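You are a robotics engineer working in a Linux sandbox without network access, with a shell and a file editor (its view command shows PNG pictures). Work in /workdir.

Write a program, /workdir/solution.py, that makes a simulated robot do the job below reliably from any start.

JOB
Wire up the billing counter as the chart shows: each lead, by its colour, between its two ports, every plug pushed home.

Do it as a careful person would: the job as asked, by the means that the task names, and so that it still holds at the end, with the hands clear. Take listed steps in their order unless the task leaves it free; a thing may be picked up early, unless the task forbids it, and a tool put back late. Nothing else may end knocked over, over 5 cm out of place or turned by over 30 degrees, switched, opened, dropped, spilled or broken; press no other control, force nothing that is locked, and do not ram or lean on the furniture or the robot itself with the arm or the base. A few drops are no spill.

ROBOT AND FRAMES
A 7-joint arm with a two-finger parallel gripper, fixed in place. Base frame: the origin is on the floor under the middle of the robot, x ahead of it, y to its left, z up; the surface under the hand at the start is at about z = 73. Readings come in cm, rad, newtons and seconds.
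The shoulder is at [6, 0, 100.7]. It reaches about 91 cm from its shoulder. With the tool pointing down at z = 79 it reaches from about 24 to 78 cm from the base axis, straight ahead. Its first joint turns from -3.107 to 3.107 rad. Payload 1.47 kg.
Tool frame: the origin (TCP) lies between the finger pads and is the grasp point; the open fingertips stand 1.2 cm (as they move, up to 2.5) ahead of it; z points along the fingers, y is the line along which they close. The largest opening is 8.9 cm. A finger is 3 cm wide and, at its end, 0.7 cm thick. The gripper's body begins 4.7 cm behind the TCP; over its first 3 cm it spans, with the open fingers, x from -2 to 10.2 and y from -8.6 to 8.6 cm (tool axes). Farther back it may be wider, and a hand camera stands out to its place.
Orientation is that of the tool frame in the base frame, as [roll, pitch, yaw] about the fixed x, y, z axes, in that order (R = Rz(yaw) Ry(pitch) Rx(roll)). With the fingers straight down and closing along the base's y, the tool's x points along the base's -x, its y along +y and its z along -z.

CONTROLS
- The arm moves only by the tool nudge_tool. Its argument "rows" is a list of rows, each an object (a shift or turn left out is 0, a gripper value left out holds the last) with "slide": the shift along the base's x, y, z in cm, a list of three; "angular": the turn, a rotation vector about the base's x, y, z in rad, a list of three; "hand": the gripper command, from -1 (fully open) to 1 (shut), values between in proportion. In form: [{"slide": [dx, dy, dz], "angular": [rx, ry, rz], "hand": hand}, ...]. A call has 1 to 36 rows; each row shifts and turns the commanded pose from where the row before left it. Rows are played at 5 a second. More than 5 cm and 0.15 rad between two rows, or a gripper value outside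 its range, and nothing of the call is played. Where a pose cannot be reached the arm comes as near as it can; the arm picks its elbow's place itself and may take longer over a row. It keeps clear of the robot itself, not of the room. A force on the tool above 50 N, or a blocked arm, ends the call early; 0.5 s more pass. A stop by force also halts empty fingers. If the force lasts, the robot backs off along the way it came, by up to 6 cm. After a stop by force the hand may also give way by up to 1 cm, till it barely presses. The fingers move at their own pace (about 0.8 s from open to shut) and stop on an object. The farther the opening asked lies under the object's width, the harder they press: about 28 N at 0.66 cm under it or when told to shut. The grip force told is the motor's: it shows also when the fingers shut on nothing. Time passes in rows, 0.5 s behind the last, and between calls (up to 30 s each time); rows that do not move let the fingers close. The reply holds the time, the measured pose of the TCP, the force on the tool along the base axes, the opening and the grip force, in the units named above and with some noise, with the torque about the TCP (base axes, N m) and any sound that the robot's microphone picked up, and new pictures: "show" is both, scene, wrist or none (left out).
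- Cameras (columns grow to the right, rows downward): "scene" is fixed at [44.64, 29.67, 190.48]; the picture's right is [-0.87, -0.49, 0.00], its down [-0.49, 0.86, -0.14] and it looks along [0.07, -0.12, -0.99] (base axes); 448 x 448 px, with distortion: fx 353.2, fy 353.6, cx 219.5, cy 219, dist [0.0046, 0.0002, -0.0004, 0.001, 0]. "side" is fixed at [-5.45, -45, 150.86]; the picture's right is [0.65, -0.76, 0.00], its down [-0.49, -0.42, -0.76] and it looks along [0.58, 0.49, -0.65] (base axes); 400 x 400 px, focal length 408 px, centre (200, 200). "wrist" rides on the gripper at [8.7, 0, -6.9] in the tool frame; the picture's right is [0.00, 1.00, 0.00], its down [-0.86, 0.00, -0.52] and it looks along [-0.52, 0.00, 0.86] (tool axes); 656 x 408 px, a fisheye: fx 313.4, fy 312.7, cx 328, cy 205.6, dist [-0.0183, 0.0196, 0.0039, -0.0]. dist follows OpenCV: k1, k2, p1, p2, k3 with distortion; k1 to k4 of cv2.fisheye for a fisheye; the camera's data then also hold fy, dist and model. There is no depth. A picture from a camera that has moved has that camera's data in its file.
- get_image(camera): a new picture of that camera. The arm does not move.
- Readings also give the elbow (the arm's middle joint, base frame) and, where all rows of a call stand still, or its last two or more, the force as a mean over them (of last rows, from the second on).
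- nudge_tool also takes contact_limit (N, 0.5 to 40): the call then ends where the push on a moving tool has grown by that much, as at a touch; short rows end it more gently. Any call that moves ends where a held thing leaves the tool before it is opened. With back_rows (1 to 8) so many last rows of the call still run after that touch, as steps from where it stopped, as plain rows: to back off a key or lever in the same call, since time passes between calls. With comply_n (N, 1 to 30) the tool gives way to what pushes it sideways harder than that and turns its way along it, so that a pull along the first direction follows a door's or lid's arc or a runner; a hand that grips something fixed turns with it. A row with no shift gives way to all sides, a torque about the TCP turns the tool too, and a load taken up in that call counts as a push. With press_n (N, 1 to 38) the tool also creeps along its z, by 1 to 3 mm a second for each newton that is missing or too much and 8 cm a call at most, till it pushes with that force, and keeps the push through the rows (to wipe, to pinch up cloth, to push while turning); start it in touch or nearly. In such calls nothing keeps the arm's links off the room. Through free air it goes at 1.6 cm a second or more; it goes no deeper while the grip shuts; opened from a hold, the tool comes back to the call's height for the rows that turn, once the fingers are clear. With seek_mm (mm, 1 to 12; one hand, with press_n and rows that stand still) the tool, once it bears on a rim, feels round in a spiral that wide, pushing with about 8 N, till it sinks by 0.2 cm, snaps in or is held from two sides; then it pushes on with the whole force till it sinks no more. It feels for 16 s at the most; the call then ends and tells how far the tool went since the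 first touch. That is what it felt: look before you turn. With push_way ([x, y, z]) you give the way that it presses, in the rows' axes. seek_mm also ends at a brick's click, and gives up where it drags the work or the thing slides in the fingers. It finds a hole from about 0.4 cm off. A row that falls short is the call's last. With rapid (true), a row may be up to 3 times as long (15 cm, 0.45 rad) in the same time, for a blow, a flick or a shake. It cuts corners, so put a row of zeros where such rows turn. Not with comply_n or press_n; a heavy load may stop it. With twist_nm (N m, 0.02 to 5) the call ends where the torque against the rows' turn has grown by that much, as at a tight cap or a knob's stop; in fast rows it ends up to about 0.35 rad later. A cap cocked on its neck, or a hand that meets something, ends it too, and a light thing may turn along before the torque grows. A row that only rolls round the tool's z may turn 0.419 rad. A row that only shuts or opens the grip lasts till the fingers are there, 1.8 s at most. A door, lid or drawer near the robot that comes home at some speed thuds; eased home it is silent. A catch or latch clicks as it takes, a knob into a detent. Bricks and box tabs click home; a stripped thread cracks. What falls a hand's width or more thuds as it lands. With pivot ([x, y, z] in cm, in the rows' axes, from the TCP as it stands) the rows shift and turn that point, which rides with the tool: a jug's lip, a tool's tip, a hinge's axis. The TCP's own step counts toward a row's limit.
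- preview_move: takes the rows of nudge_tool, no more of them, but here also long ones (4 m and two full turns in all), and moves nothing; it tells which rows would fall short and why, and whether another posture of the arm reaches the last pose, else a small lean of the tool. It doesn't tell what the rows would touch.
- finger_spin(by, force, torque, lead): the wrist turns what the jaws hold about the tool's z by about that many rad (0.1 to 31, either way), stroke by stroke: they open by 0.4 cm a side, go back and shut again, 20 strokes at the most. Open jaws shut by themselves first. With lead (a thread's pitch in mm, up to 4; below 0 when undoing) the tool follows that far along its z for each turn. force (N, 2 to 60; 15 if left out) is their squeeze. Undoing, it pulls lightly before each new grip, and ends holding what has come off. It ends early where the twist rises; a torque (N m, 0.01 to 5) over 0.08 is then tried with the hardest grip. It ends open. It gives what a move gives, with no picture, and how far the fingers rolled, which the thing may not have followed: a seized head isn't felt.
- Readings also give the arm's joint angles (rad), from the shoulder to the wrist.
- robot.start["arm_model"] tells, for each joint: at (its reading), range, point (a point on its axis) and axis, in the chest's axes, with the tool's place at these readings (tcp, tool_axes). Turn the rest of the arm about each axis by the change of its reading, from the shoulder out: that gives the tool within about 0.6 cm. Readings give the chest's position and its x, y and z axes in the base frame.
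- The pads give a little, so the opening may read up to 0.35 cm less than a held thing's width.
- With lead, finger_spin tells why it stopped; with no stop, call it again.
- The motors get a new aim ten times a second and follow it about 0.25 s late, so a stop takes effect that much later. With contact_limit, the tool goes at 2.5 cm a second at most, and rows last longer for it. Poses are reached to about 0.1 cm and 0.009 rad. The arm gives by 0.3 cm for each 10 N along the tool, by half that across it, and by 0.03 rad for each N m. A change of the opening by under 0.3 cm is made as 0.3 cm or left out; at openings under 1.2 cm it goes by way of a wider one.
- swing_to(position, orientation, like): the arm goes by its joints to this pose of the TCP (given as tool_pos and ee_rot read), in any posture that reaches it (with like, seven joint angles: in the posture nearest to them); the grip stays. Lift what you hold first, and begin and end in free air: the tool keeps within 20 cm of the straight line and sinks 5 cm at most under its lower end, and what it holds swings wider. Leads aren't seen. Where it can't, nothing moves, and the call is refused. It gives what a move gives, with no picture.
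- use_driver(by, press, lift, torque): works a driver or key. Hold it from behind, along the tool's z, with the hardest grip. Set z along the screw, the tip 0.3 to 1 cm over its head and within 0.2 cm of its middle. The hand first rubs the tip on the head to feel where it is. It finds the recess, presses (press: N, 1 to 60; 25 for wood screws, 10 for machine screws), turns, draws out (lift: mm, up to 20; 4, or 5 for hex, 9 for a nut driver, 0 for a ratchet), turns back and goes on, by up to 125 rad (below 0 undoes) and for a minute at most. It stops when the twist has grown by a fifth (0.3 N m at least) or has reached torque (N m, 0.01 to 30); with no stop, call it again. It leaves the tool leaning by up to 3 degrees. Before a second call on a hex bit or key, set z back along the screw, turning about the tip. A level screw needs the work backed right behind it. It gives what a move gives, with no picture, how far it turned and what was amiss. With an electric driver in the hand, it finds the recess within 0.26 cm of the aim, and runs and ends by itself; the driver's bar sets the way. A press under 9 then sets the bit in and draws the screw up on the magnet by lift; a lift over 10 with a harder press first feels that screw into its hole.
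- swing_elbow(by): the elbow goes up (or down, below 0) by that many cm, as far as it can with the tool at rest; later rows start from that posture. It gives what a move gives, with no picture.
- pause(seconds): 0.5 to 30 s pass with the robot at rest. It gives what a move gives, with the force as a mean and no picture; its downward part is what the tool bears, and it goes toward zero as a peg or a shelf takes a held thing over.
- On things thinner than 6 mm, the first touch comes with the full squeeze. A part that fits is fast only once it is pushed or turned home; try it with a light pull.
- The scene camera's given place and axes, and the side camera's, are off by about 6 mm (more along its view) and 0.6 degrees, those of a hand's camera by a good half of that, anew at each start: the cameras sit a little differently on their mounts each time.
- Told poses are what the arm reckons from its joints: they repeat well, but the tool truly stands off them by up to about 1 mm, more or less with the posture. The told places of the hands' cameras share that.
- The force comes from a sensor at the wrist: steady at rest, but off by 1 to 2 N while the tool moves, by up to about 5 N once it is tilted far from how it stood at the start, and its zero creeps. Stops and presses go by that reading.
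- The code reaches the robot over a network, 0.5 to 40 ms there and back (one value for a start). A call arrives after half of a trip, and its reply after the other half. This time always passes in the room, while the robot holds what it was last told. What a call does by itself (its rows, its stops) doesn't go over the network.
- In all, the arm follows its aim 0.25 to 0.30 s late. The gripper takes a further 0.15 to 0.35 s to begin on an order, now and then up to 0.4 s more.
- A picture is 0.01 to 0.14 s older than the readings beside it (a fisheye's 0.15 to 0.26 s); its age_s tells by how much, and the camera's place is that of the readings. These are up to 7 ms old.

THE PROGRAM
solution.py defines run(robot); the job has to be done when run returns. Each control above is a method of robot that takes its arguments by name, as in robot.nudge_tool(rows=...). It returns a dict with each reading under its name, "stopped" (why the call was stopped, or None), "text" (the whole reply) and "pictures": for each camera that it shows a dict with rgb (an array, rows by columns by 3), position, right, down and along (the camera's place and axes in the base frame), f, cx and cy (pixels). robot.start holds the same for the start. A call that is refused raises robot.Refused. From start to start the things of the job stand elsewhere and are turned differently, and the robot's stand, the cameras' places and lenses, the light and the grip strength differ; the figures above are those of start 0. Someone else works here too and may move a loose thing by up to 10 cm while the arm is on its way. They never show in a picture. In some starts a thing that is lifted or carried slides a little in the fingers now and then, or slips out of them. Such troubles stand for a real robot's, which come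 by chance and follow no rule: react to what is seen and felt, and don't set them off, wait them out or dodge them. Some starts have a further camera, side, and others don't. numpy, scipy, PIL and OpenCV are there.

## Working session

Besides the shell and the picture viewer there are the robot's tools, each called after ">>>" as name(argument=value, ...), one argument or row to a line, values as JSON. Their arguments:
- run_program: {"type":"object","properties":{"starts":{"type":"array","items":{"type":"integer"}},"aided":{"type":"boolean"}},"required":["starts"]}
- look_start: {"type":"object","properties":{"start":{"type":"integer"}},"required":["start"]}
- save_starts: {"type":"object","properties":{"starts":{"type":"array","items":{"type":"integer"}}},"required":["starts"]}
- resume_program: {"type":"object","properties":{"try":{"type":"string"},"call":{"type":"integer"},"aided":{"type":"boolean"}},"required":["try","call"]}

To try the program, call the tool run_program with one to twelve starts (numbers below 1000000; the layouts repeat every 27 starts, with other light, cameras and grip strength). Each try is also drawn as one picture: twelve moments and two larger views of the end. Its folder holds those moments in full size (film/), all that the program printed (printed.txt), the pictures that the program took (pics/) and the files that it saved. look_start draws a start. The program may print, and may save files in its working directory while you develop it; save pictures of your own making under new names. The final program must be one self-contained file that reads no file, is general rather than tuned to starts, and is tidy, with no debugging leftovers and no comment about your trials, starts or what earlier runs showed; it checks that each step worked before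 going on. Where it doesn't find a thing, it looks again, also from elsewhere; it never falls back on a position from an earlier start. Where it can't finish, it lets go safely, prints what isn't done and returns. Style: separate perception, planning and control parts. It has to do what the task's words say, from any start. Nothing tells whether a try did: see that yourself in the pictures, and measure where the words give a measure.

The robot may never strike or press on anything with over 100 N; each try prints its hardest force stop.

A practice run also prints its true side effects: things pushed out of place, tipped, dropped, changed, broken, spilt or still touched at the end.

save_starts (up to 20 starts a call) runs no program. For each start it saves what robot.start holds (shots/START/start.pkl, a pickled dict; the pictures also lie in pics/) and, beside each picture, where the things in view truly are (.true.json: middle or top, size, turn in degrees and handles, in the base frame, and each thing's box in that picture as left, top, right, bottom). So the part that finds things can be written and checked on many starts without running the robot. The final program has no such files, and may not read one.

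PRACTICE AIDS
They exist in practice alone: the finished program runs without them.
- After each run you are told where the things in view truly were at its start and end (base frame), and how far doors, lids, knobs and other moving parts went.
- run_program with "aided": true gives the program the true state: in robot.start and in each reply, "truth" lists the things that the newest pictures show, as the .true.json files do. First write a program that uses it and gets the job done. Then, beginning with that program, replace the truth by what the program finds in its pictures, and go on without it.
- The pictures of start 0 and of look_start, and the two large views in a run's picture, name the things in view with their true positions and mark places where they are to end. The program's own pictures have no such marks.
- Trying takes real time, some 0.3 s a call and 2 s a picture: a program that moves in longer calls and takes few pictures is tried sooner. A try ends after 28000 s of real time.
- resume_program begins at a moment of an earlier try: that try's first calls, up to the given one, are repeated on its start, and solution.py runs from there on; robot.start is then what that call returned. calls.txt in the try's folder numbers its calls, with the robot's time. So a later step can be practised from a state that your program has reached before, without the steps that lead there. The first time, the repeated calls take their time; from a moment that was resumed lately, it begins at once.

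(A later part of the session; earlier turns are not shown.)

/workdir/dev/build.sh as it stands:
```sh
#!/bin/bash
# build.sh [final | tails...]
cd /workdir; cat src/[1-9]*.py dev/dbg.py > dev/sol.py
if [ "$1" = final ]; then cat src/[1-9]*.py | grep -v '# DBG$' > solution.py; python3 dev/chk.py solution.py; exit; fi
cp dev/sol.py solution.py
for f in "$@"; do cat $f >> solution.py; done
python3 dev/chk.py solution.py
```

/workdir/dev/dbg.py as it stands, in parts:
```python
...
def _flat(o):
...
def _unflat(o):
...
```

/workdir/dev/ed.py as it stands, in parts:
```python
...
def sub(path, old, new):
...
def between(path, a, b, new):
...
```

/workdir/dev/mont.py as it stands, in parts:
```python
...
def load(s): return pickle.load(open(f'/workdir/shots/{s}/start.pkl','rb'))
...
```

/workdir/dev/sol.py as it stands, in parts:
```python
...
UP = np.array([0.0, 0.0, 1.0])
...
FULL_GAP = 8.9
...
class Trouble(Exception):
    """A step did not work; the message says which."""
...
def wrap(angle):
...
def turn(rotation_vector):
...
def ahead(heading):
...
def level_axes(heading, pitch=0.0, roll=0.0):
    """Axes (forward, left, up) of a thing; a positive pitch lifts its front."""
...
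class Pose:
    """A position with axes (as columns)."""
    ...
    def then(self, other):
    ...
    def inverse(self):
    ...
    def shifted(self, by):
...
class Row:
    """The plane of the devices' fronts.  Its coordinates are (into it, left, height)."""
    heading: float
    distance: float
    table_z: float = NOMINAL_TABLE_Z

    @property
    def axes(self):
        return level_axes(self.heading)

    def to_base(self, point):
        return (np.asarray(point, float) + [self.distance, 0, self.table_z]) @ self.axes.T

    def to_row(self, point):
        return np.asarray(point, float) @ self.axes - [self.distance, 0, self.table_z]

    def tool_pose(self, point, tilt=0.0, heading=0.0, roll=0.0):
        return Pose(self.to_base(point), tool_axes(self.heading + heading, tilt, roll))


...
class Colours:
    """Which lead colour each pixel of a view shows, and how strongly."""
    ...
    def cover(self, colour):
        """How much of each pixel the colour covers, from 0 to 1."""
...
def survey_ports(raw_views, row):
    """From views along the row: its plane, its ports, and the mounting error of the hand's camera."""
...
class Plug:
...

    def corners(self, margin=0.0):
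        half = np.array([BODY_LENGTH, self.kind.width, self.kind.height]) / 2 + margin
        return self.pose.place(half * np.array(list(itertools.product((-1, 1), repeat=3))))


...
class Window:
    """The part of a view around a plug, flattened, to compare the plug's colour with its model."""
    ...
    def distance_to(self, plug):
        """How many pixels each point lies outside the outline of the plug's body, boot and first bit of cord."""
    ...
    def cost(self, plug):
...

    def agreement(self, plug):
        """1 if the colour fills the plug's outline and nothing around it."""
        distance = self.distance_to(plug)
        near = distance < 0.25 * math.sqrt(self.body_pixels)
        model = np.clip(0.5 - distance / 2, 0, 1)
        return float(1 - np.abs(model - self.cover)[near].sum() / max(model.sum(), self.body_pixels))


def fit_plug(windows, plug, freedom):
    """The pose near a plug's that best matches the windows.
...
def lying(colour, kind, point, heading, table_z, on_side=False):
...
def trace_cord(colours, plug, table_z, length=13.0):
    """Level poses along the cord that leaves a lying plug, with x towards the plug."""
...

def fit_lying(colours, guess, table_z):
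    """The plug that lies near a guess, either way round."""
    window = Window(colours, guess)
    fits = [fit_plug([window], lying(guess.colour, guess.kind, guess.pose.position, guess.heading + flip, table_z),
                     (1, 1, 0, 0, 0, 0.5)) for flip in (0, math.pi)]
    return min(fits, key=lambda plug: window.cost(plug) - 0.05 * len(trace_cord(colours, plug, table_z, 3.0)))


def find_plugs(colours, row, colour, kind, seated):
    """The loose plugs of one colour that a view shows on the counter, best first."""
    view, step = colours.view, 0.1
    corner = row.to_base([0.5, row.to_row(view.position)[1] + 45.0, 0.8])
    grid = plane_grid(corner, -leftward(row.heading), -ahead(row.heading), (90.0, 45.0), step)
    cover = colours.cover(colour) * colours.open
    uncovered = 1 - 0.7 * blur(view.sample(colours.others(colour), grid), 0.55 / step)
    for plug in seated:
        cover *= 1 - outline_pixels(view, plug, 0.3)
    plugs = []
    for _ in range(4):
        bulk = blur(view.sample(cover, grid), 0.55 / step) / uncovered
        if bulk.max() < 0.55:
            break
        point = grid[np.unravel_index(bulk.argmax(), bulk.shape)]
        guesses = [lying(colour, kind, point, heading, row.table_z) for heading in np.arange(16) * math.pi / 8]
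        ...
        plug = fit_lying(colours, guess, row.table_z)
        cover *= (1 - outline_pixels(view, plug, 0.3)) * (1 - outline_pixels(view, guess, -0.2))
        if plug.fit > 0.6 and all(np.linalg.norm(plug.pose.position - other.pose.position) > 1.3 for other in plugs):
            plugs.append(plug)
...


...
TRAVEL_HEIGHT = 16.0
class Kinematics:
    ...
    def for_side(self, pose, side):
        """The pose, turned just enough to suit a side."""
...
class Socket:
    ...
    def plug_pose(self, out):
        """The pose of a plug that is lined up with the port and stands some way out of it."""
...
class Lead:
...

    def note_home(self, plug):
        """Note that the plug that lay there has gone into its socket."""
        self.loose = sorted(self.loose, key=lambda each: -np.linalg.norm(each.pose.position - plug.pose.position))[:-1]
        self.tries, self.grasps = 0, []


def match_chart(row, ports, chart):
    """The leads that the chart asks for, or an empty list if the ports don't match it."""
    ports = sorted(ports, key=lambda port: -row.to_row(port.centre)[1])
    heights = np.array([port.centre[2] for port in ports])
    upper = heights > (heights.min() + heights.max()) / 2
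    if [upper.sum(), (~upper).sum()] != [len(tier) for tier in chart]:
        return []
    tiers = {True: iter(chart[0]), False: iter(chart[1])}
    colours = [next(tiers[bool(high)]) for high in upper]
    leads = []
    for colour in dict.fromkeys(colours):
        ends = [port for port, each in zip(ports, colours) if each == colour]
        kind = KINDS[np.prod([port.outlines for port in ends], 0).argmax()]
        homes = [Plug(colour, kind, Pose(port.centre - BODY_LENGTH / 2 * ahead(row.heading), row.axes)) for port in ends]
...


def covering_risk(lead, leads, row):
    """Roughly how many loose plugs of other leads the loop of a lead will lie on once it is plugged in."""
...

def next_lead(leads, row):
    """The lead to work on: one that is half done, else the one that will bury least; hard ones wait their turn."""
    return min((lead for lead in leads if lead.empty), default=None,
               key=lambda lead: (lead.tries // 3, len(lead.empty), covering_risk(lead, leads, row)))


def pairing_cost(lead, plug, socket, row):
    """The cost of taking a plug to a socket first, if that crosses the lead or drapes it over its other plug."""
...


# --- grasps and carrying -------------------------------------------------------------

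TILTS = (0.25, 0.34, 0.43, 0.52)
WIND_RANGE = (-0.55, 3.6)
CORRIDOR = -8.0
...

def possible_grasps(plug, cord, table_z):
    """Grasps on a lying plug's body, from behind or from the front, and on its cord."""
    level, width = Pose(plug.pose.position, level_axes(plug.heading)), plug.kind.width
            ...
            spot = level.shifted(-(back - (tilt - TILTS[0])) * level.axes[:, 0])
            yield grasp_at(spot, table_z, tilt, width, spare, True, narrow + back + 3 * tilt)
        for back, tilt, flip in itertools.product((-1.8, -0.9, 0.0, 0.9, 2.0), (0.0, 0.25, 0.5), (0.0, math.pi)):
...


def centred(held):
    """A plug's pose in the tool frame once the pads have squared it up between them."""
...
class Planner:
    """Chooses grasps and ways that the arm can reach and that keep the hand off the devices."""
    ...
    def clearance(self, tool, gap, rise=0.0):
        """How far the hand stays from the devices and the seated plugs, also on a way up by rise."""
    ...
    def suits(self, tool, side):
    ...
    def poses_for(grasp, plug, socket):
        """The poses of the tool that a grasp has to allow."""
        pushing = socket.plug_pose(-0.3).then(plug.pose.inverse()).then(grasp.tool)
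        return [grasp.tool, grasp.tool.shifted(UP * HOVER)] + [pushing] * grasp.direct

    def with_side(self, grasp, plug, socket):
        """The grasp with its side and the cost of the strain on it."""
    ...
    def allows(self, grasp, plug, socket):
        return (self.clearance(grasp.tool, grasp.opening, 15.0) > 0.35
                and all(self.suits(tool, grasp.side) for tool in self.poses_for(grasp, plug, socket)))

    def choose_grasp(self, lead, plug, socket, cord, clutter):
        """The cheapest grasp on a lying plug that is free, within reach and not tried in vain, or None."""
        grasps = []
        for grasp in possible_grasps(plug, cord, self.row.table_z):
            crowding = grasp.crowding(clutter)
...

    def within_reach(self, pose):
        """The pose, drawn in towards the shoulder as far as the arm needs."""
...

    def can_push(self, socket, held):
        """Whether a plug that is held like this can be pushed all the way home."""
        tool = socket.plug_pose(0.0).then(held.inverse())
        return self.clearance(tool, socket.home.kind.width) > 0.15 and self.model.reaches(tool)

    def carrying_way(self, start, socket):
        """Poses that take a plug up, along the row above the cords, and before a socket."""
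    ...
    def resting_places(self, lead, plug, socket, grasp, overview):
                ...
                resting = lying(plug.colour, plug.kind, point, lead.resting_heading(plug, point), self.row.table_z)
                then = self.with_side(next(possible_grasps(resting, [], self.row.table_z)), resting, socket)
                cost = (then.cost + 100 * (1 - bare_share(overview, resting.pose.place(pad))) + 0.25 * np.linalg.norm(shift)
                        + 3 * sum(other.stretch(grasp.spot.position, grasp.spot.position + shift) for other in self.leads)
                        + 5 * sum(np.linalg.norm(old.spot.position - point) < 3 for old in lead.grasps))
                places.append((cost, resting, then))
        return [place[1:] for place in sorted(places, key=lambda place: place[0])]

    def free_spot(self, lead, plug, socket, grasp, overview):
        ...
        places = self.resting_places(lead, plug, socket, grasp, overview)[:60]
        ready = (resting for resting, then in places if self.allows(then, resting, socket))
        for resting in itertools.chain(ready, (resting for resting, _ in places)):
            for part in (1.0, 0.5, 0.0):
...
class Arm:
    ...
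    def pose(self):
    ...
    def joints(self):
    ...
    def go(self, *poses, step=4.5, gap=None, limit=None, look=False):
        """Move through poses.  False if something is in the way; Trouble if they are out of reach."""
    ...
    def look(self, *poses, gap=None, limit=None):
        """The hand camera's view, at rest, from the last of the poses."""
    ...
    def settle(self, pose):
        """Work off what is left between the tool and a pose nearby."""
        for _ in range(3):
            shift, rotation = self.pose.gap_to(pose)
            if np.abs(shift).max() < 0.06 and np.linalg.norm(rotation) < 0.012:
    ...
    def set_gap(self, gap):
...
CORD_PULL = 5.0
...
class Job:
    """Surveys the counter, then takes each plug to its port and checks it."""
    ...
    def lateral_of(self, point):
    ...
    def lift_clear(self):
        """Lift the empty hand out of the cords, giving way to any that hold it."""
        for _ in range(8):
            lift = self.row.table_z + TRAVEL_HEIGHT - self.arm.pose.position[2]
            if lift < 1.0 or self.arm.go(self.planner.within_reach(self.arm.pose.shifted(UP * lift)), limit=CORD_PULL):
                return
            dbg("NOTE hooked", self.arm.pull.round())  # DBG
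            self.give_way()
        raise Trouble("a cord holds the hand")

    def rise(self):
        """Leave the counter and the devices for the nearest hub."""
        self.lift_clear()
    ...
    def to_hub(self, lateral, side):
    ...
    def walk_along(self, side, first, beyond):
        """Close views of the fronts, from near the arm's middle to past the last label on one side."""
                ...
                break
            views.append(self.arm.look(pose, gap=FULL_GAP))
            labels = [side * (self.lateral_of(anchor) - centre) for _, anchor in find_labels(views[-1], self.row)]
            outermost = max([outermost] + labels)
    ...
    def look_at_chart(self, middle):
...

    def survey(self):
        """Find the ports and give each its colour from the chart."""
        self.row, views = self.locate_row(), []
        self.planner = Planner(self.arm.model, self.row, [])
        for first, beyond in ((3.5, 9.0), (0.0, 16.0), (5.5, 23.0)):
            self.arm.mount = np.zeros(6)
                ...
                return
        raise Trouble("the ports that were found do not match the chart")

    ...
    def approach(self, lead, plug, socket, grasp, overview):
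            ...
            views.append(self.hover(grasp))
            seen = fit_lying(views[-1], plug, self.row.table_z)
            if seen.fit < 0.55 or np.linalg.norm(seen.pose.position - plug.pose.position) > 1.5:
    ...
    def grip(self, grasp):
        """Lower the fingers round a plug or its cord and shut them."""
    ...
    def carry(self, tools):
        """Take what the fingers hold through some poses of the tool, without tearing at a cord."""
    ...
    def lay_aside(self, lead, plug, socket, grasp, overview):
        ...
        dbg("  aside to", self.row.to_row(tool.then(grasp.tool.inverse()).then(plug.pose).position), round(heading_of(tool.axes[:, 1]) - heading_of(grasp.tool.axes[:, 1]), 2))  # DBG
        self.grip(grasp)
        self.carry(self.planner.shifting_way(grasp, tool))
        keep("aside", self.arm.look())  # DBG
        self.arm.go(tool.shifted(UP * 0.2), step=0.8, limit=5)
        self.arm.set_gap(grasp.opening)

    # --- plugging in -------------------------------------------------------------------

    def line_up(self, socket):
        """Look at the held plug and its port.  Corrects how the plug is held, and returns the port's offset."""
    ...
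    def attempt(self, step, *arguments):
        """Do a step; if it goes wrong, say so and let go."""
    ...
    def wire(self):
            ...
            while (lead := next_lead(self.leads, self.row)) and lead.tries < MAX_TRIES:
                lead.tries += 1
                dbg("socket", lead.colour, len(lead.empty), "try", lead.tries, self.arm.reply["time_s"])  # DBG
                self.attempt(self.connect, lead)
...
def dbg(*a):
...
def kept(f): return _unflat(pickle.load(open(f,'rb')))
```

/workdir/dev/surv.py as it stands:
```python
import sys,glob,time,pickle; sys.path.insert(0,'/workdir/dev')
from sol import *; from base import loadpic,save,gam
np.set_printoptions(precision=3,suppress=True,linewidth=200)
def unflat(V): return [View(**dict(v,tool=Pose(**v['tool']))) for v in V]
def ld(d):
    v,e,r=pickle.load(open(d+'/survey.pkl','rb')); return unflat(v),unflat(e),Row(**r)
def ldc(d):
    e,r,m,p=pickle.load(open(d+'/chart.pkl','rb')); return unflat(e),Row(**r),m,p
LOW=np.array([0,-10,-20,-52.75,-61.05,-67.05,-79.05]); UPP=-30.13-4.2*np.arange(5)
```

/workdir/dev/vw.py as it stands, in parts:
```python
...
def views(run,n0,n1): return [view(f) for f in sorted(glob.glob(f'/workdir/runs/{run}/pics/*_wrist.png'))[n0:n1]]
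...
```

View /workdir/tmp/s.png

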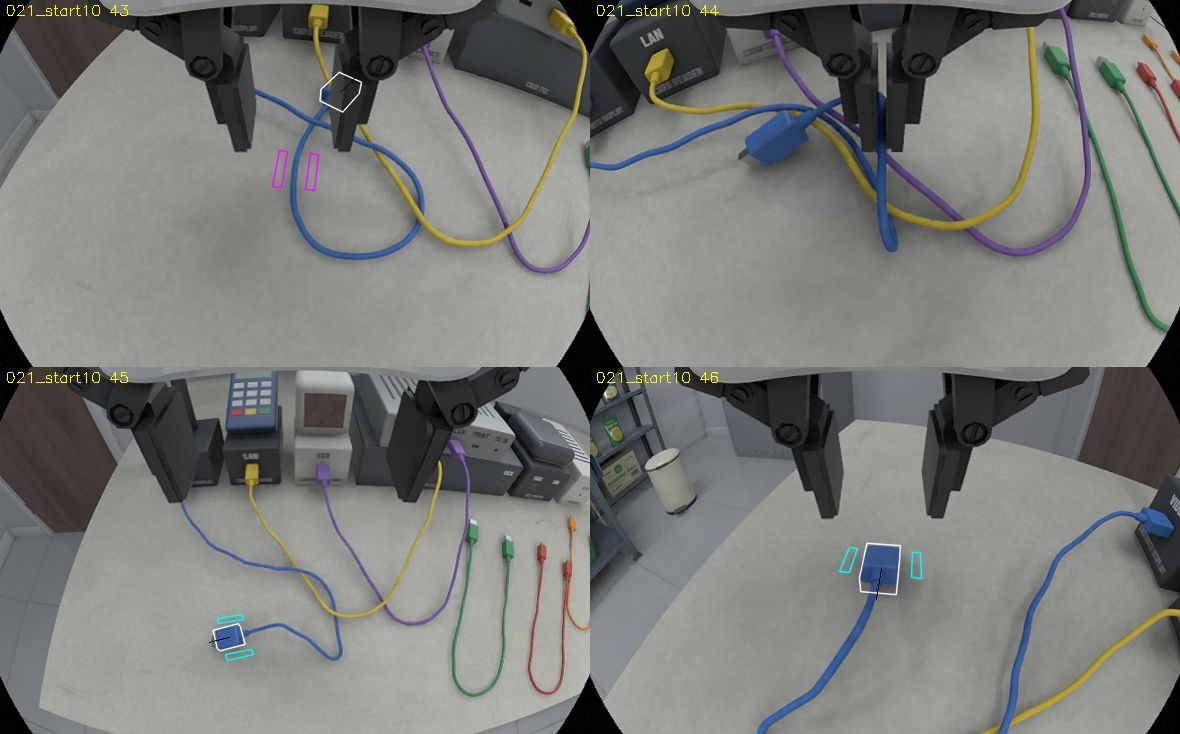

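```bash
cd /workdir; grep -n -E "^socket or|^  plug|TROUBLE|aside" runs/021_start5/log.txt | sed -n '/socket or/,$p' | cut -c1-150 | tail -42
```

```text
414:  plug [-18.13 -42.46] -0.53 0.9 cord 26 -> -33 direct cost 1.4 at -0.6 w1.8 o3.4 side -1 tilt 0.25 k 64
415:  plug [-14.47 -36.25] -0.52 0.87 cord 26 -> -8 ASIDE cost 11.6 at -4.5 w0.4 o1.6 side -1 tilt 0.00 k 65
416:  plug [-14.47 -36.25] -0.52 0.87 cord 26 -> -33 ASIDE cost 11.6 at -4.5 w0.4 o1.6 side -1 tilt 0.00 k 66
419:  plug [-18.14 -42.39] -0.53 0.91 cord 26 -> -33 direct cost 1.4 at -0.6 w1.8 o3.4 side -1 tilt 0.25 k 67
441:socket orange 1 try 1 769.8
445:  plug [-12.41 -36.52] -1.18 0.78 cord 26 -> -8 direct cost 38.4 at -0.6 w1.8 o3.4 side 1 tilt 0.25 k 70
449:  plug [-12.36 -36.38] -1.16 0.81 cord 26 -> -8 direct cost 29.5 at -0.6 w1.8 o3.4 side 1 tilt 0.25 k 71
460:TROUBLE the lead caught on something
465:socket orange 1 try 2 821.2
470:  plug [ -9.21 -19.27] -0.4 0.87 cord 0 -> -8 ASIDE cost 9.6 at 1.8 w1.8 o2.7 side 1 tilt 0.25 k 72
474:  plug [ -9.79 -19.97] 3.01 0.72 cord 0 -> -8 ASIDE cost 29.6 at 0.0 w1.8 o3.4 side -1 tilt 0.25 k 73
480:  plug [ -9.51 -19.85] 3.05 0.67 cord 0 -> -8 ASIDE cost 27.0 at 0.9 w1.8 o3.4 side -1 tilt 0.25 k 74
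481:  aside to [-14.  -31.1   0.6] 0.8
484:TROUBLE the fingers came down on something
485:socket orange 1 try 3 874.0
490:  plug [ -9.63 -19.82] -0.52 0.9 cord 4 -> -8 ASIDE cost 25.0 at 1.8 w1.8 o2.7 side 1 tilt 0.25 k 75
494:  plug [ -9.78 -20.24] -0.45 0.69 cord 4 -> -8 ASIDE cost 8.8 at 1.8 w1.8 o2.7 side 1 tilt 0.25 k 76
495:  aside to [-14.  -32.6   0.6] -1.02
506:socket orange 1 try 4 923.3
511:  plug [-15.12 -31.19] -0.54 0.75 cord 4 -> -8 ASIDE cost 9.6 at -2.0 w1.8 o2.7 side 1 tilt 0.25 k 78
515:  plug [-15.09 -31.22] -0.56 0.76 cord 4 -> -8 ASIDE cost 31.5 at -2.0 w1.8 o2.7 side 1 tilt 0.25 k 79
516:  aside to [-14.  -38.6   0.6] -0.62
527:socket orange 1 try 5 969.8
532:  plug [-8.41 15.79] -0.05 0.97 cord 0 -> -8 ASIDE cost 85.0 at 1.8 w1.8 o2.7 side 1 tilt 0.25 k 81
536:TROUBLE the orange plug was not where it had been seen
537:socket orange 1 try 6 999.1
546:  plug [-13.94 -35.29] -0.81 0.62 cord 3 -> -8 direct cost 23.9 at -1.0 w1.8 o2.7 side 1 tilt 0.25 k 82
549:  plug [-13.78 -35.15] -0.79 0.64 cord 4 -> -8 direct cost 2.3 at -0.6 w1.8 o2.7 side 1 tilt 0.25 k 83
554:TROUBLE the fingers did not close on the plug as planned
556:socket orange 1 try 7 1032.0
561:  plug [-13.93 -34.45] -0.73 0.77 cord 26 -> -8 direct cost 3.6 at -1.4 w1.8 o3.4 side 1 tilt 0.25 k 84
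565:  plug [-13.74 -34.57] -0.7 0.64 cord 5 -> -8 direct cost 30.9 at -1.4 w1.8 o2.7 side 1 tilt 0.25 k 85
569:TROUBLE the fingers did not close on the plug as planned
571:socket orange 1 try 8 1068.5
576:  plug [-13.82 -34.18] -0.66 0.73 cord 5 -> -8 ASIDE cost 6.5 at -0.6 w1.8 o2.7 side 1 tilt 0.25 k 86
580:  plug [-13.81 -34.18] -0.65 0.65 cord 26 -> -8 ASIDE cost 44.9 at -2.0 w1.8 o2.7 side 1 tilt 0.25 k 87
581:  aside to [-11.  -40.1   0.6] -0.29
592:socket orange 1 try 9 1115.5
597:  plug [-12.35 -36.32] -0.61 0.73 cord 26 -> -8 ASIDE cost 6.0 at -0.6 w1.8 o3.4 side 1 tilt 0.25 k 89
601:  plug [-12.25 -36.35] -0.59 0.64 cord 26 -> -8 ASIDE cost 18.6 at -4.4 w0.4 o1.6 side 1 tilt 0.00 k 90
605:  plug [-12.27 -36.36] -0.57 0.81 cord 26 -> -8 ASIDE cost 17.4 at -4.3 w0.4 o1.6 side 1 tilt 0.00 k 91
606:  aside to [ -8.  -43.1   0.6] -0.1
```

```bash
cd /workdir/dev; python3 kv.py 3 0.75 021_start5:64,70,72,78,81,83,85,87,91
```

```text
(no output)
```

View /workdir/tmp/s.png

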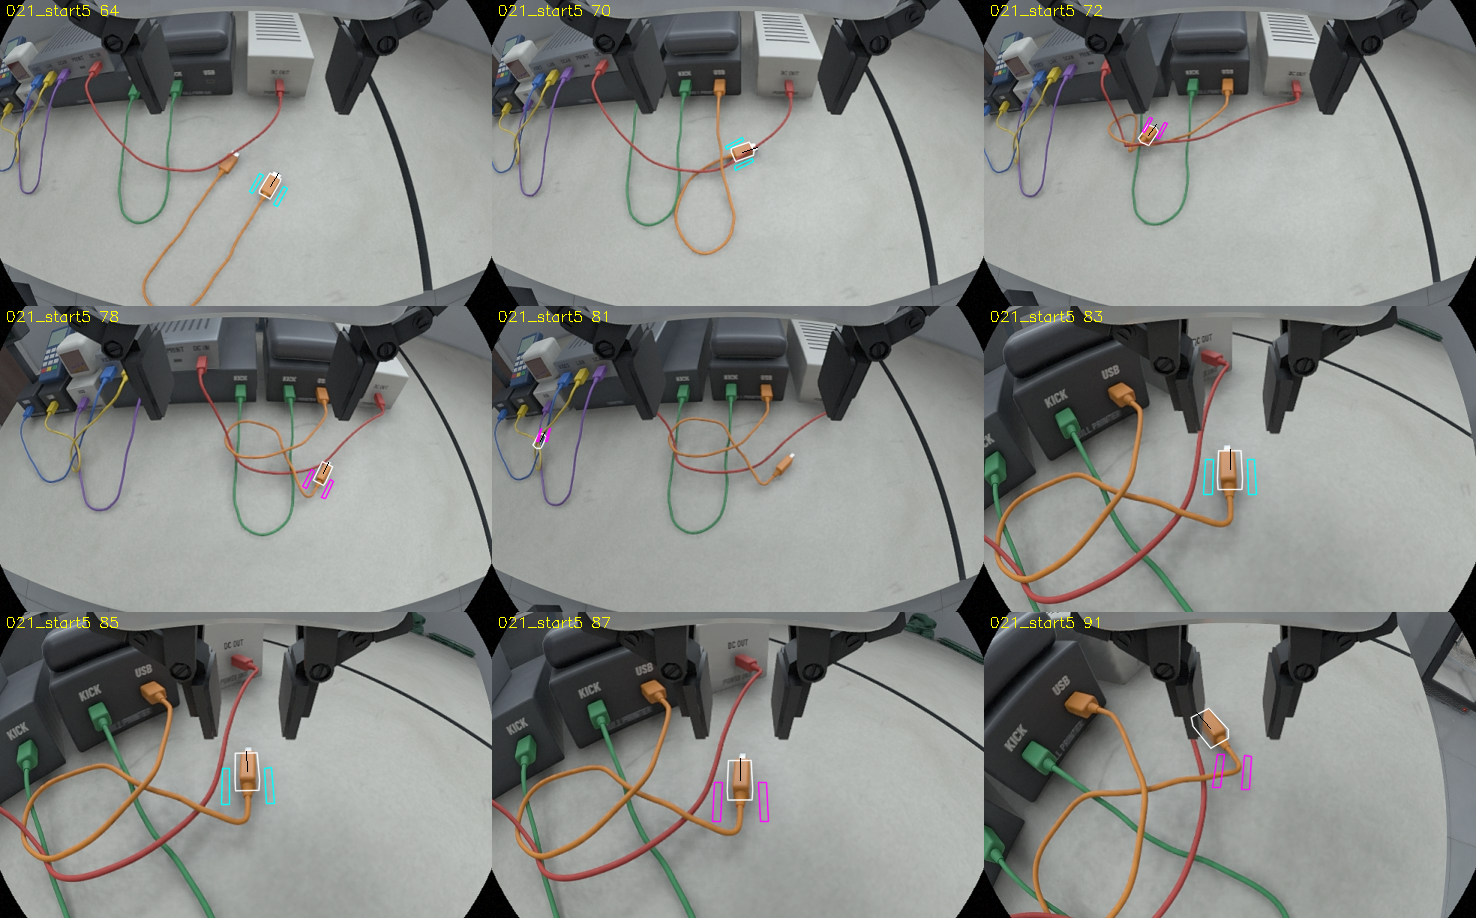

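```bash
cd /workdir/dev; cat > t2.py <<'E'
from surv import *
import os
rows=[]
for f in sorted(glob.glob('/workdir/runs/021_start*/k*_plug.pkl')):
    v,p=kept(f)[:2]
    w=Window(Colours(v),p); d=w.distance_to(p); m=np.clip(.5-d/2,0,1)
    rows.append((float((m*w.cover).sum()/w.body_pixels),p.fit,p.colour,f.split('/')[-2][4:],os.path.basename(f)[1:4]))
rows.sort()
for r in rows[:14]: print(r)
print(np.percentile([r[0] for r in rows],[5,25,50]),len(rows))
E
python3 t2.py
```

```text
(0.005756371485294906, 0.965052698769244, 'orange', 'start5', '081')
(0.013702088246388518, 0.842206186534035, 'blue', 'start10', '029')
(0.013702088246388518, 0.842206186534035, 'blue', 'start10', '030')
(0.06205560661522659, 0.9595467944980046, 'blue', 'start14', '058')
(0.10493313006711813, 0.9117994893151653, 'blue', 'start10', '043')
(0.16621373487421906, 0.9042088410318715, 'blue', 'start10', '037')
(0.29069809747458336, 0.9112063031874668, 'red', 'start10', '071')
(0.5692701334363124, 0.8586748881716593, 'green', 'start12', '147')
(0.606985431413649, 0.900387209822108, 'blue', 'start13', '076')
(0.6335869461667089, 0.8439773056637644, 'red', 'start5', '048')
(0.6335869461667089, 0.8439773056637644, 'red', 'start5', '049')
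(0.6755919593221902, 0.8833873184013484, 'red', 'start5', '056')
(0.676500823668108, 0.9101200484327849, 'green', 'start12', '111')
(0.7036890723155572, 0.8831198353680527, 'red', 'start5', '055')
[0.942 1.29  1.443] 438
```

```bash
cd /workdir/dev; python3 kv.py 3 0.75 021_start10:29,31,71 021_start14:57,58 021_start12:147
```

```text
(no output)
```

View /workdir/tmp/s.png

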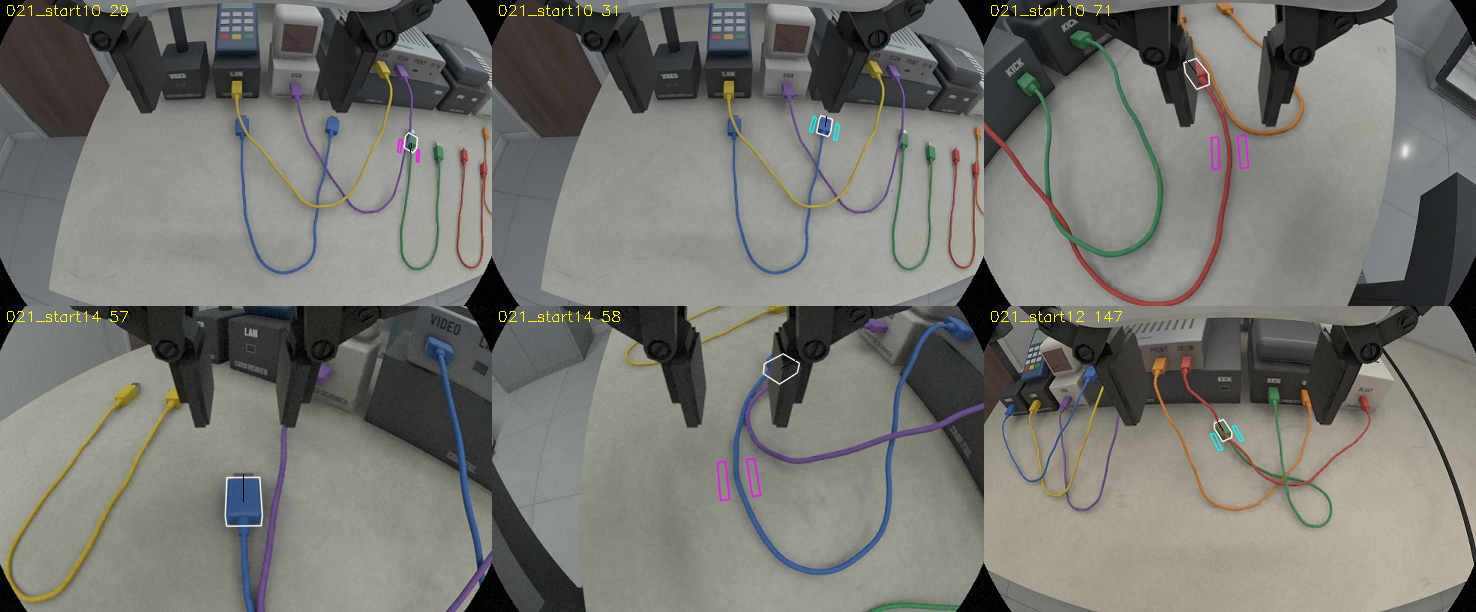

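```bash
cd /workdir/dev; cat ed.py; python3 - <<'E'
from ed import *
# perception
sub(V,'''    def agreement(self, plug):''','''    def shown(self, plug):
        """How much of the colour shows within the plug's outline; a small plug in full view gives about 1."""
        return float(self.cover[self.distance_to(plug) < 0].sum()) / self.body_pixels

    def agreement(self, plug):''')
between(V,'def fit_lying(','def find_plugs(','''def fit_lying(colours, guess, table_z, trust=0.0):
    """The plug that lies near a guess, flat or on its side; trust is how sure it is to point the way of the guess."""
    window, ratings = Window(colours, guess), []
    for flip, on_side in itertools.product((0, math.pi), (False, True)[:2 - guess.kind.round]):
        start = lying(guess.colour, guess.kind, guess.pose.position, guess.heading + flip, table_z, on_side)
        plug = fit_plug([window], start, (1, 1, 0, 0, 0, 0.5))
        cord = trace_cord(colours, plug, table_z, 3.0)
        ratings.append((window.cost(plug) * (1 + 0.3 * on_side) - 0.05 * len(cord) + trust * bool(flip), plug))
    return min(ratings, key=lambda rating: rating[0])[1]


''')
sub(V,'''        if plug.fit > 0.6 and all(np.linalg.norm(plug.pose.position - other.pose.position) > 1.3 for other in plugs):''',
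'''        if (plug.fit > 0.6 and Window(colours, plug).shown(plug) > 0.3
                and all(np.linalg.norm(plug.pose.position - other.pose.position) > 1.3 for other in plugs)):''')
sub(V,'''    def corners(self, margin=0.0):''','''    @property
    def on_side(self):
        return abs(self.pose.axes[2, 1]) > 0.7

    def corners(self, margin=0.0):''')
E
cd ..; bash dev/build.sh; cd dev; cat > t2.py <<'E'
from surv import *
import os
t=time.time(); n=0
for f in sorted(glob.glob('/workdir/runs/021_start*/k*_plug.pkl')):
    v,p=kept(f)[:2]
    q=fit_lying(Colours(v),p,73.0); n+=1
    if q.on_side or abs(wrap(q.heading-p.heading))>1: print(f.split('/')[-2][4:],os.path.basename(f)[1:4],p.colour,q.on_side,round(p.fit,2),round(q.fit,2),round(wrap(q.heading-p.heading),2),round(Window(Colours(v),q).shown(q),2))
print((time.time()-t)/n)
E
python3 t2.py
```

```text
G,V,P,C,J=('/workdir/src/'+n for n in ('1_geometry.py','2_perception.py','3_planning.py','4_control.py','5_job.py'))
def sub(path, old, new):
    s=open(path).read(); assert s.count(old)==1,(path,old[:50],s.count(old)); open(path,'w').write(s.replace(old,new))
def between(path, a, b, new):
    s=open(path).read(); i=s.index(a); j=s.index(b,i) if b else len(s); open(path,'w').write(s[:i]+new+s[j:])
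start10 029 blue True 0.84 0.98 0.0 0.0
start10 030 blue True 0.84 0.98 0.0 0.0
start10 037 blue True 0.9 0.92 0.0 0.22
start10 043 blue True 0.91 0.85 0.0 0.17
start10 046 blue False 0.73 0.77 3.04 1.6
start10 052 green True 0.88 0.89 0.0 1.45
start10 053 green True 0.88 0.89 0.0 1.45
start10 054 green True 0.86 0.89 0.0 1.53
start10 055 green True 0.86 0.89 0.0 1.53
start12 023 green True 0.92 0.93 0.0 0.94
start12 024 green True 0.92 0.93 0.0 0.94
start12 025 green True 0.85 0.85 0.0 1.32
start12 026 green True 0.85 0.85 0.0 1.32
start12 040 green True 0.83 0.92 0.0 1.43
start12 041 green True 0.75 0.81 0.0 1.28
start12 042 green True 0.81 0.9 0.0 0.8
start12 043 green True 0.79 0.86 0.0 0.97
start12 044 green True 0.82 0.87 0.0 0.97
start12 076 yellow True 0.92 0.93 0.0 1.68
start12 111 green True 0.91 0.93 0.0 0.71
start12 126 blue False 0.62 0.83 2.73 1.14
start12 137 green True 0.89 0.9 0.0 0.82
start12 147 green True 0.86 0.92 0.0 0.49
start13 001 green True 0.89 0.89 0.0 1.37
start13 002 green True 0.89 0.89 0.0 1.37
start13 003 green True 0.85 0.88 0.0 1.47
start13 004 green True 0.85 0.88 0.0 1.47
start13 008 green True 0.88 0.9 0.0 1.46
start13 047 yellow True 0.89 0.91 0.0 1.57
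start13 048 yellow True 0.89 0.91 0.0 1.57
start13 052 yellow True 0.91 0.93 0.0 1.65
start13 076 blue True 0.9 0.88 0.0 0.65
start14 001 green True 0.86 0.87 0.0 1.33
start14 002 green True 0.86 0.87 0.0 1.33
start14 003 green True 0.83 0.86 0.0 1.41
start14 004 green True 0.83 0.86 0.0 1.41
start14 058 blue True 0.96 0.94 0.0 0.11
start14 067 yellow True 0.88 0.91 0.0 1.48
start14 068 yellow True 0.88 0.91 0.0 1.48
start14 074 yellow True 0.91 0.92 0.0 1.66
start5 028 yellow True 0.84 0.87 0.0 1.44
start5 029 yellow True 0.84 0.87 0.0 1.44
start5 037 green True 0.88 0.87 0.0 1.32
start5 038 green True 0.88 0.87 0.0 1.32
start5 044 green True 0.86 0.87 0.0 1.4
start5 073 orange False 0.72 0.66 3.06 1.39
start5 078 orange True 0.75 0.87 0.0 1.07
start5 083 orange True 0.64 0.78 0.0 1.16
start5 084 orange True 0.77 0.92 0.0 1.44
start5 085 orange True 0.64 0.86 0.0 1.11
start5 086 orange True 0.73 0.89 0.0 1.3
start5 087 orange True 0.65 0.81 0.0 1.11
start5 089 orange True 0.73 0.88 0.0 1.35
start5 090 orange True 0.64 0.83 0.0 1.12
start5 091 orange True 0.81 0.94 0.0 1.05
start6 001 green True 0.83 0.88 0.0 1.47
start6 002 green True 0.83 0.88 0.0 1.47
start6 008 green True 0.83 0.87 0.0 1.49
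start6 060 yellow True 0.85 0.87 0.0 1.49
start6 061 yellow True 0.85 0.87 0.0 1.49
start9 001 green True 0.87 0.88 0.0 1.33
start9 002 green True 0.87 0.88 0.0 1.33
start9 003 green True 0.86 0.87 0.0 1.43
start9 004 green True 0.86 0.87 0.0 1.43
start9 007 green True 0.88 0.86 0.0 1.36
start9 008 green True 0.88 0.86 0.0 1.36
start9 014 green True 0.83 0.86 0.0 1.46
0.27943852557439236
```

```bash
cd /workdir/dev; python3 - <<'E'
from ed import *
between(V,'def fit_lying(','def find_plugs(','''def fit_lying(colours, guess, table_z, trust=0.0):
    """The plug that lies near a guess, flat or on its side; trust is how sure it is to point the way of the guess."""
    window = Window(colours, guess)

    def fitted(heading, on_side=False):
        start = lying(guess.colour, guess.kind, guess.pose.position, heading, table_z, on_side)
        return fit_plug([window], start, (1, 1, 0, 0, 0, 0.5))

    def cost(plug):
        return window.cost(plug) - 0.05 * len(trace_cord(colours, plug, table_z, 3.0))

    plug, flipped = fitted(guess.heading), fitted(guess.heading + math.pi)
    if cost(flipped) + trust < cost(plug):
        plug = flipped
    if plug.fit < 0.82 and plug.kind.width - plug.kind.height > 0.4:
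        standing = fitted(plug.heading, on_side=True)
        if standing.fit > plug.fit + 0.1:
            return standing
    return plug


''')
sub(V,'''    @property
    def on_side(self):
        return abs(self.pose.axes[2, 1]) > 0.7

''','')
# planning
sub(P,'''    heights = np.array([port.centre[2] for port in ports])
    upper = heights > (heights.min() + heights.max()) / 2
    if [upper.sum(), (~upper).sum()] != [len(tier) for tier in chart]:
        return []
    tiers = {True: iter(chart[0]), False: iter(chart[1])}
    colours = [next(tiers[bool(high)]) for high in upper]
''','''    tiers = {tuple(port for port in ports if abs(port.centre[2] - other.centre[2]) < 0.7) for other in ports}
    tiers = sorted(sorted(tiers, key=len)[-2:], key=lambda tier: -tier[0].centre[2])
    if [len(tier) for tier in tiers] != [len(tier) for tier in chart]:
        return []
    colours = {port: colour for pair in zip(tiers, chart) for port, colour in zip(*pair)}
''')
sub(P,'''    for colour in dict.fromkeys(colours):
        ends = [port for port, each in zip(ports, colours) if each == colour]
''','''    for colour in dict.fromkeys(colours.values()):
        ends = [port for port in ports if colours.get(port) == colour]
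''')
sub(P,'''def next_lead(leads, row):
    """The lead to work on: one that is half done, else the one that will bury least; hard ones wait their turn."""
    return min((lead for lead in leads if lead.empty), default=None,
               key=lambda lead: (lead.tries // 3, len(lead.empty), covering_risk(lead, leads, row)))
''','''def overhangs(lead, leads):
    """How many empty sockets of other leads will have a plug of this one right above the hand that fills them."""
    return sum(abs(upper.lateral - lower.lateral) < 7.5 and upper.height > lower.height + 3
               for upper in lead.sockets for other in leads if other is not lead for lower in other.empty)


def next_lead(leads, row):
    """The lead to work on: one that is half done, else the one that will hinder least; hard ones wait their turn."""
    return min((lead for lead in leads if lead.empty), default=None, key=lambda lead: (
        lead.tries // 3, len(lead.empty), covering_risk(lead, leads, row) + overhangs(lead, leads)))
''')
between(P,'def pairing_cost(','# --- grasps and carrying','''def draping_cost(lead, plug, lateral, row):
    """The cost of taking a plug to a place along the row, if that drapes its cord over the lead's other plug."""
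    here = row.to_row(plug.pose.position)[1]
    others = [row.to_row(each.pose.position)[1] for each in lead.others(plug)]
    return sum(np.clip(12 - 2 * np.sign(here - other) * (lateral - other), 0, 20) for other in others)


def pairing_cost(lead, plug, socket, row):
    """The cost of taking a plug to a socket first, if that crosses the lead."""
    here = row.to_row(plug.pose.position)[1]
    crossed = any((here > row.to_row(each.pose.position)[1]) != (socket is lead.sockets[0]) for each in lead.others(plug))
    return 16 * crossed + draping_cost(lead, plug, socket.lateral, row)


''')
sub(P,'''    def note_home(self, plug):
        """Note that the plug that lay there has gone into its socket."""
        self.loose = sorted(self.loose, key=lambda each: -np.linalg.norm(each.pose.position - plug.pose.position))[:-1]
        self.tries, self.grasps = 0, []
''','''    def others(self, plug):
        """The loose plugs without the one that lies there."""
        return sorted(self.loose, key=lambda each: np.linalg.norm(each.pose.position - plug.pose.position))[1:]

    def note_home(self, plug):
        """Note that the plug that lay there has gone into its socket."""
        self.loose, self.tries, self.grasps = self.others(plug), 0, []
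''')
sub(P,'WIND_RANGE = (-0.55, 3.6)','WIND_RANGE = (-0.36, 3.5)')
sub(P,'''def possible_grasps(plug, cord, table_z):
    """Grasps on a lying plug's body, from behind or from the front, and on its cord."""''','''def possible_grasps(plug, cord, table_z, best_tilt=TILTS[0]):
    """Grasps on a lying plug's body, from behind or from the front, and on its cord."""''')
sub(P,'narrow + back + 3 * tilt)','narrow + back + 0.75 + 3 * abs(tilt - best_tilt))')
sub(P,'''        grasps = []
        for grasp in possible_grasps(plug, cord, self.row.table_z):''','''        grasps, failures = [], sum(old.direct for old in lead.grasps)
        for grasp in possible_grasps(plug, cord, self.row.table_z, TILTS[2 if failures % 2 else 0]):''')
sub(P,'''        return (self.clearance(grasp.tool, grasp.opening, 15.0) > 0.35
''','''        return (self.clearance(grasp.tool, grasp.opening, 15.0) > 0.35
                and (not grasp.direct or self.can_push(socket, grasp.tool.inverse().then(plug.flat.pose), 0.25))
''')
sub(P,'''    def can_push(self, socket, held):''','''    def can_push(self, socket, held, margin=0.1):''')
sub(P,'socket.home.kind.width) > 0.15 and','socket.home.kind.width) > margin and')
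sub(P,'socket.plug_pose(-0.3).then(plug.pose.inverse())','socket.plug_pose(-0.3).then(plug.flat.pose.inverse())')
sub(V,'''    def corners(self, margin=0.0):''','''    @property
    def flat(self):
        """The plug as it would lie on its broad face, if it lies on its side."""
        sink = abs(self.pose.axes[2, 1]) * (self.kind.width - self.kind.height) / 2
        return replace(self, pose=Pose(self.pose.position - UP * sink, level_axes(self.heading)))

    def corners(self, margin=0.0):''')
sub(P,'''                then = self.with_side(next(possible_grasps(resting, [], self.row.table_z)), resting, socket)
''','''                then = self.with_side(next(possible_grasps(resting, [], self.row.table_z)), resting, socket)
''')
sub(P,'''                        + 5 * sum(np.linalg.norm(old.spot.position - point) < 3 for old in lead.grasps))''',
'''                        + 5 * sum(np.linalg.norm(old.spot.position - point) < 3 for old in lead.grasps)
                        + 0.5 * draping_cost(lead, plug, left, self.row))''')
sub(P,'''        ready = (resting for resting, then in places if self.allows(then, resting, socket))
''','''        ready = (resting for resting, then in places if self.allows(replace(then, direct=False), resting, socket)
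                 and self.suits(self.poses_for(then, resting, socket)[-1], then.side))
''')
# job
sub(J,'''        for _ in range(8):
            lift = self.row.table_z + TRAVEL_HEIGHT - self.arm.pose.position[2]
            if lift < 1.0 or self.arm.go(self.planner.within_reach(self.arm.pose.shifted(UP * lift)), limit=CORD_PULL):
                return
''','''        for _ in range(8):
            lift = self.row.table_z + TRAVEL_HEIGHT - self.arm.pose.position[2]
            goal = self.planner.within_reach(self.arm.pose.shifted(UP * lift))
            try:
                if lift < 1.0 or self.arm.go(goal, limit=CORD_PULL):
                    return
            except Trouble:
                self.arm.go(self.arm.model.for_side(goal.shifted(-3 * ahead(self.row.heading)), self.arm.side),
                            limit=CORD_PULL)
''')
sub(J,'''            views.append(self.arm.look(pose, gap=FULL_GAP))
''','''            if self.arm.swivelled:
                self.to_hub(centre + side * max(distance, 18), side)
            views.append(self.arm.look(pose, gap=FULL_GAP))
''')
sub(C,'''    @property
    def snapped(self):''','''    @property
    def swivelled(self):
        """Whether the elbow has swung far out to help the last joint."""
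        return abs(self.joints[2]) > 0.9

    @property
    def snapped(self):''')
between(J,'''        for first, beyond in ((3.5, 9.0)''','''        raise Trouble("the ports that were found''','''        for first, beyond in ((3.5, 16.0), (7.0, 23.0), (5.0, 23.0)):
            self.attempt(self.survey_once, views, first, beyond)
            if self.leads:
                self.planner = Planner(self.arm.model, self.row, self.leads)
                return
''')
sub(J,'''    def survey(self):
''','''    def survey_once(self, views, first, beyond):
        """Add the views of a walk to either side, and match the ports that all views show with the chart."""
        self.arm.mount = np.zeros(6)
        for side in (self.arm.side, -self.arm.side):
            views += self.walk_along(side, first, beyond)
        self.row, ports, self.arm.mount = survey_ports(views, self.row)
        laterals = [self.lateral_of(port.centre) for port in ports]
        self.leads = match_chart(self.row, ports, self.look_at_chart((min(laterals) + max(laterals)) / 2))
        dbg("survey", round(self.row.heading, 3), round(self.row.distance, 2), self.arm.mount, len(views), len(ports), [s.kind.name[:3] for s in self.leads])  # DBG

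    def survey(self):
''')
sub(J,'seen = fit_lying(views[-1], plug, self.row.table_z)','seen = fit_lying(views[-1], plug, self.row.table_z, trust=0.25)')
sub(J,'''            for _ in range(3):
                arrived = self.arm.go(tool, step=2.0, limit=CORD_PULL + 1)''','''            for _ in range(12):
                arrived = self.arm.go(tool, step=2.0, limit=CORD_PULL + 1)''')
sub(J,'''        self.arm.set_gap(grasp.opening)

''','''        self.arm.set_gap(grasp.opening)
        self.arm.go(self.arm.pose.shifted(UP * 2.0), limit=CORD_PULL)
        self.arm.set_gap(grasp.opening + 1.8)

''')
sub(J,'''        self.grip(grasp)
        held = centred(self.arm.pose.inverse().then(plug.pose))
        self.carry([pose.then(held.inverse()) for pose in self.planner.carrying_way(plug.pose, socket)])''','''        self.grip(grasp)
        held = centred(self.arm.pose.inverse().then(plug.flat.pose))
        self.carry([pose.then(held.inverse()) for pose in self.planner.carrying_way(plug.flat.pose, socket)])''')
E
cd ..; bash dev/build.sh; cd dev; sed -i 's/q.on_side or/abs(q.pose.axes[2,1])>.5 or/; s/q.on_side,/abs(q.pose.axes[2,1])>.5,/' t2.py; python3 t2.py
```

```text
start10 046 blue False 0.73 0.77 3.04 1.6
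start12 126 blue False 0.62 0.83 2.73 1.14
start5 073 orange False 0.72 0.66 3.06 1.39
start5 078 orange True 0.75 0.87 0.0 1.08
start5 082 orange True 0.62 0.79 -0.02 1.07
start5 083 orange True 0.64 0.78 0.0 1.16
start5 084 orange True 0.77 0.92 0.01 1.43
start5 085 orange True 0.64 0.85 0.01 1.13
start5 086 orange True 0.73 0.89 0.0 1.3
start5 087 orange True 0.65 0.81 0.01 1.1
start5 089 orange True 0.73 0.88 0.01 1.34
start5 090 orange True 0.64 0.83 0.0 1.13
start5 091 orange True 0.81 0.94 -0.0 1.05
0.16255167194697412
```

```bash
cd /workdir/dev; cat >> dbg.py <<'E'
def keep_state(job):
    pickle.dump((_flat(job.row),_flat(job.leads),job.arm.mount,job.arm.idle_force,{k:job.robot.start[k] for k in ('arm_model','chest position','chest axes')}),open(f"s{job.arm.reply['time_s']}.pkl",'wb'))
def load_state(robot,f):
    row,leads,mount,idle,start=pickle.load(open(f,'rb'))
    robot.start={**robot.start,**start}
    job=Job(robot); job.row,job.leads=_unflat(row),_unflat(leads); job.arm.mount,job.arm.idle_force=mount,idle
    job.planner=Planner(job.arm.model,job.row,job.leads); return job
E
python3 - <<'E'
from ed import *
sub(P,'''        ready = (resting for resting, then in places if self.allows(replace(then, direct=False), resting, socket)
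                 and self.suits(self.poses_for(then, resting, socket)[-1], then.side))
''','''        ready = (resting for resting, then in places if self.allows(then, resting, socket))
''')
sub(J,'''                lead.tries += 1
''','''                keep_state(self)  # DBG
                lead.tries += 1
''')
E
cd ..; bash dev/build.sh; ls shots | tr '\n' ' '; grep -n -E " (1032.0|1068.5|999.1) s" runs/021_start5/calls.txt; grep ^survey runs/021_start5/log.txt
```

```text
unused ['load_state']
0 1 10 11 12 13 14 15 16 17 18 19 2 20 21 22 23 24 25 26 27 28 29 3 30 31 32 33 34 35 36 37 38 39 4 5 6 7 8 9 395:395 999.1 s nudge_tool
410:410 1032.0 s nudge_tool
421:421 1068.5 s nudge_tool
survey 0.786 66.46 [ 0.09  0.03 -1.05  0.    0.01 -0.  ] 14 12 ['vid', 'mod', 'USB', 'USB', 'DC', 'mod']
```

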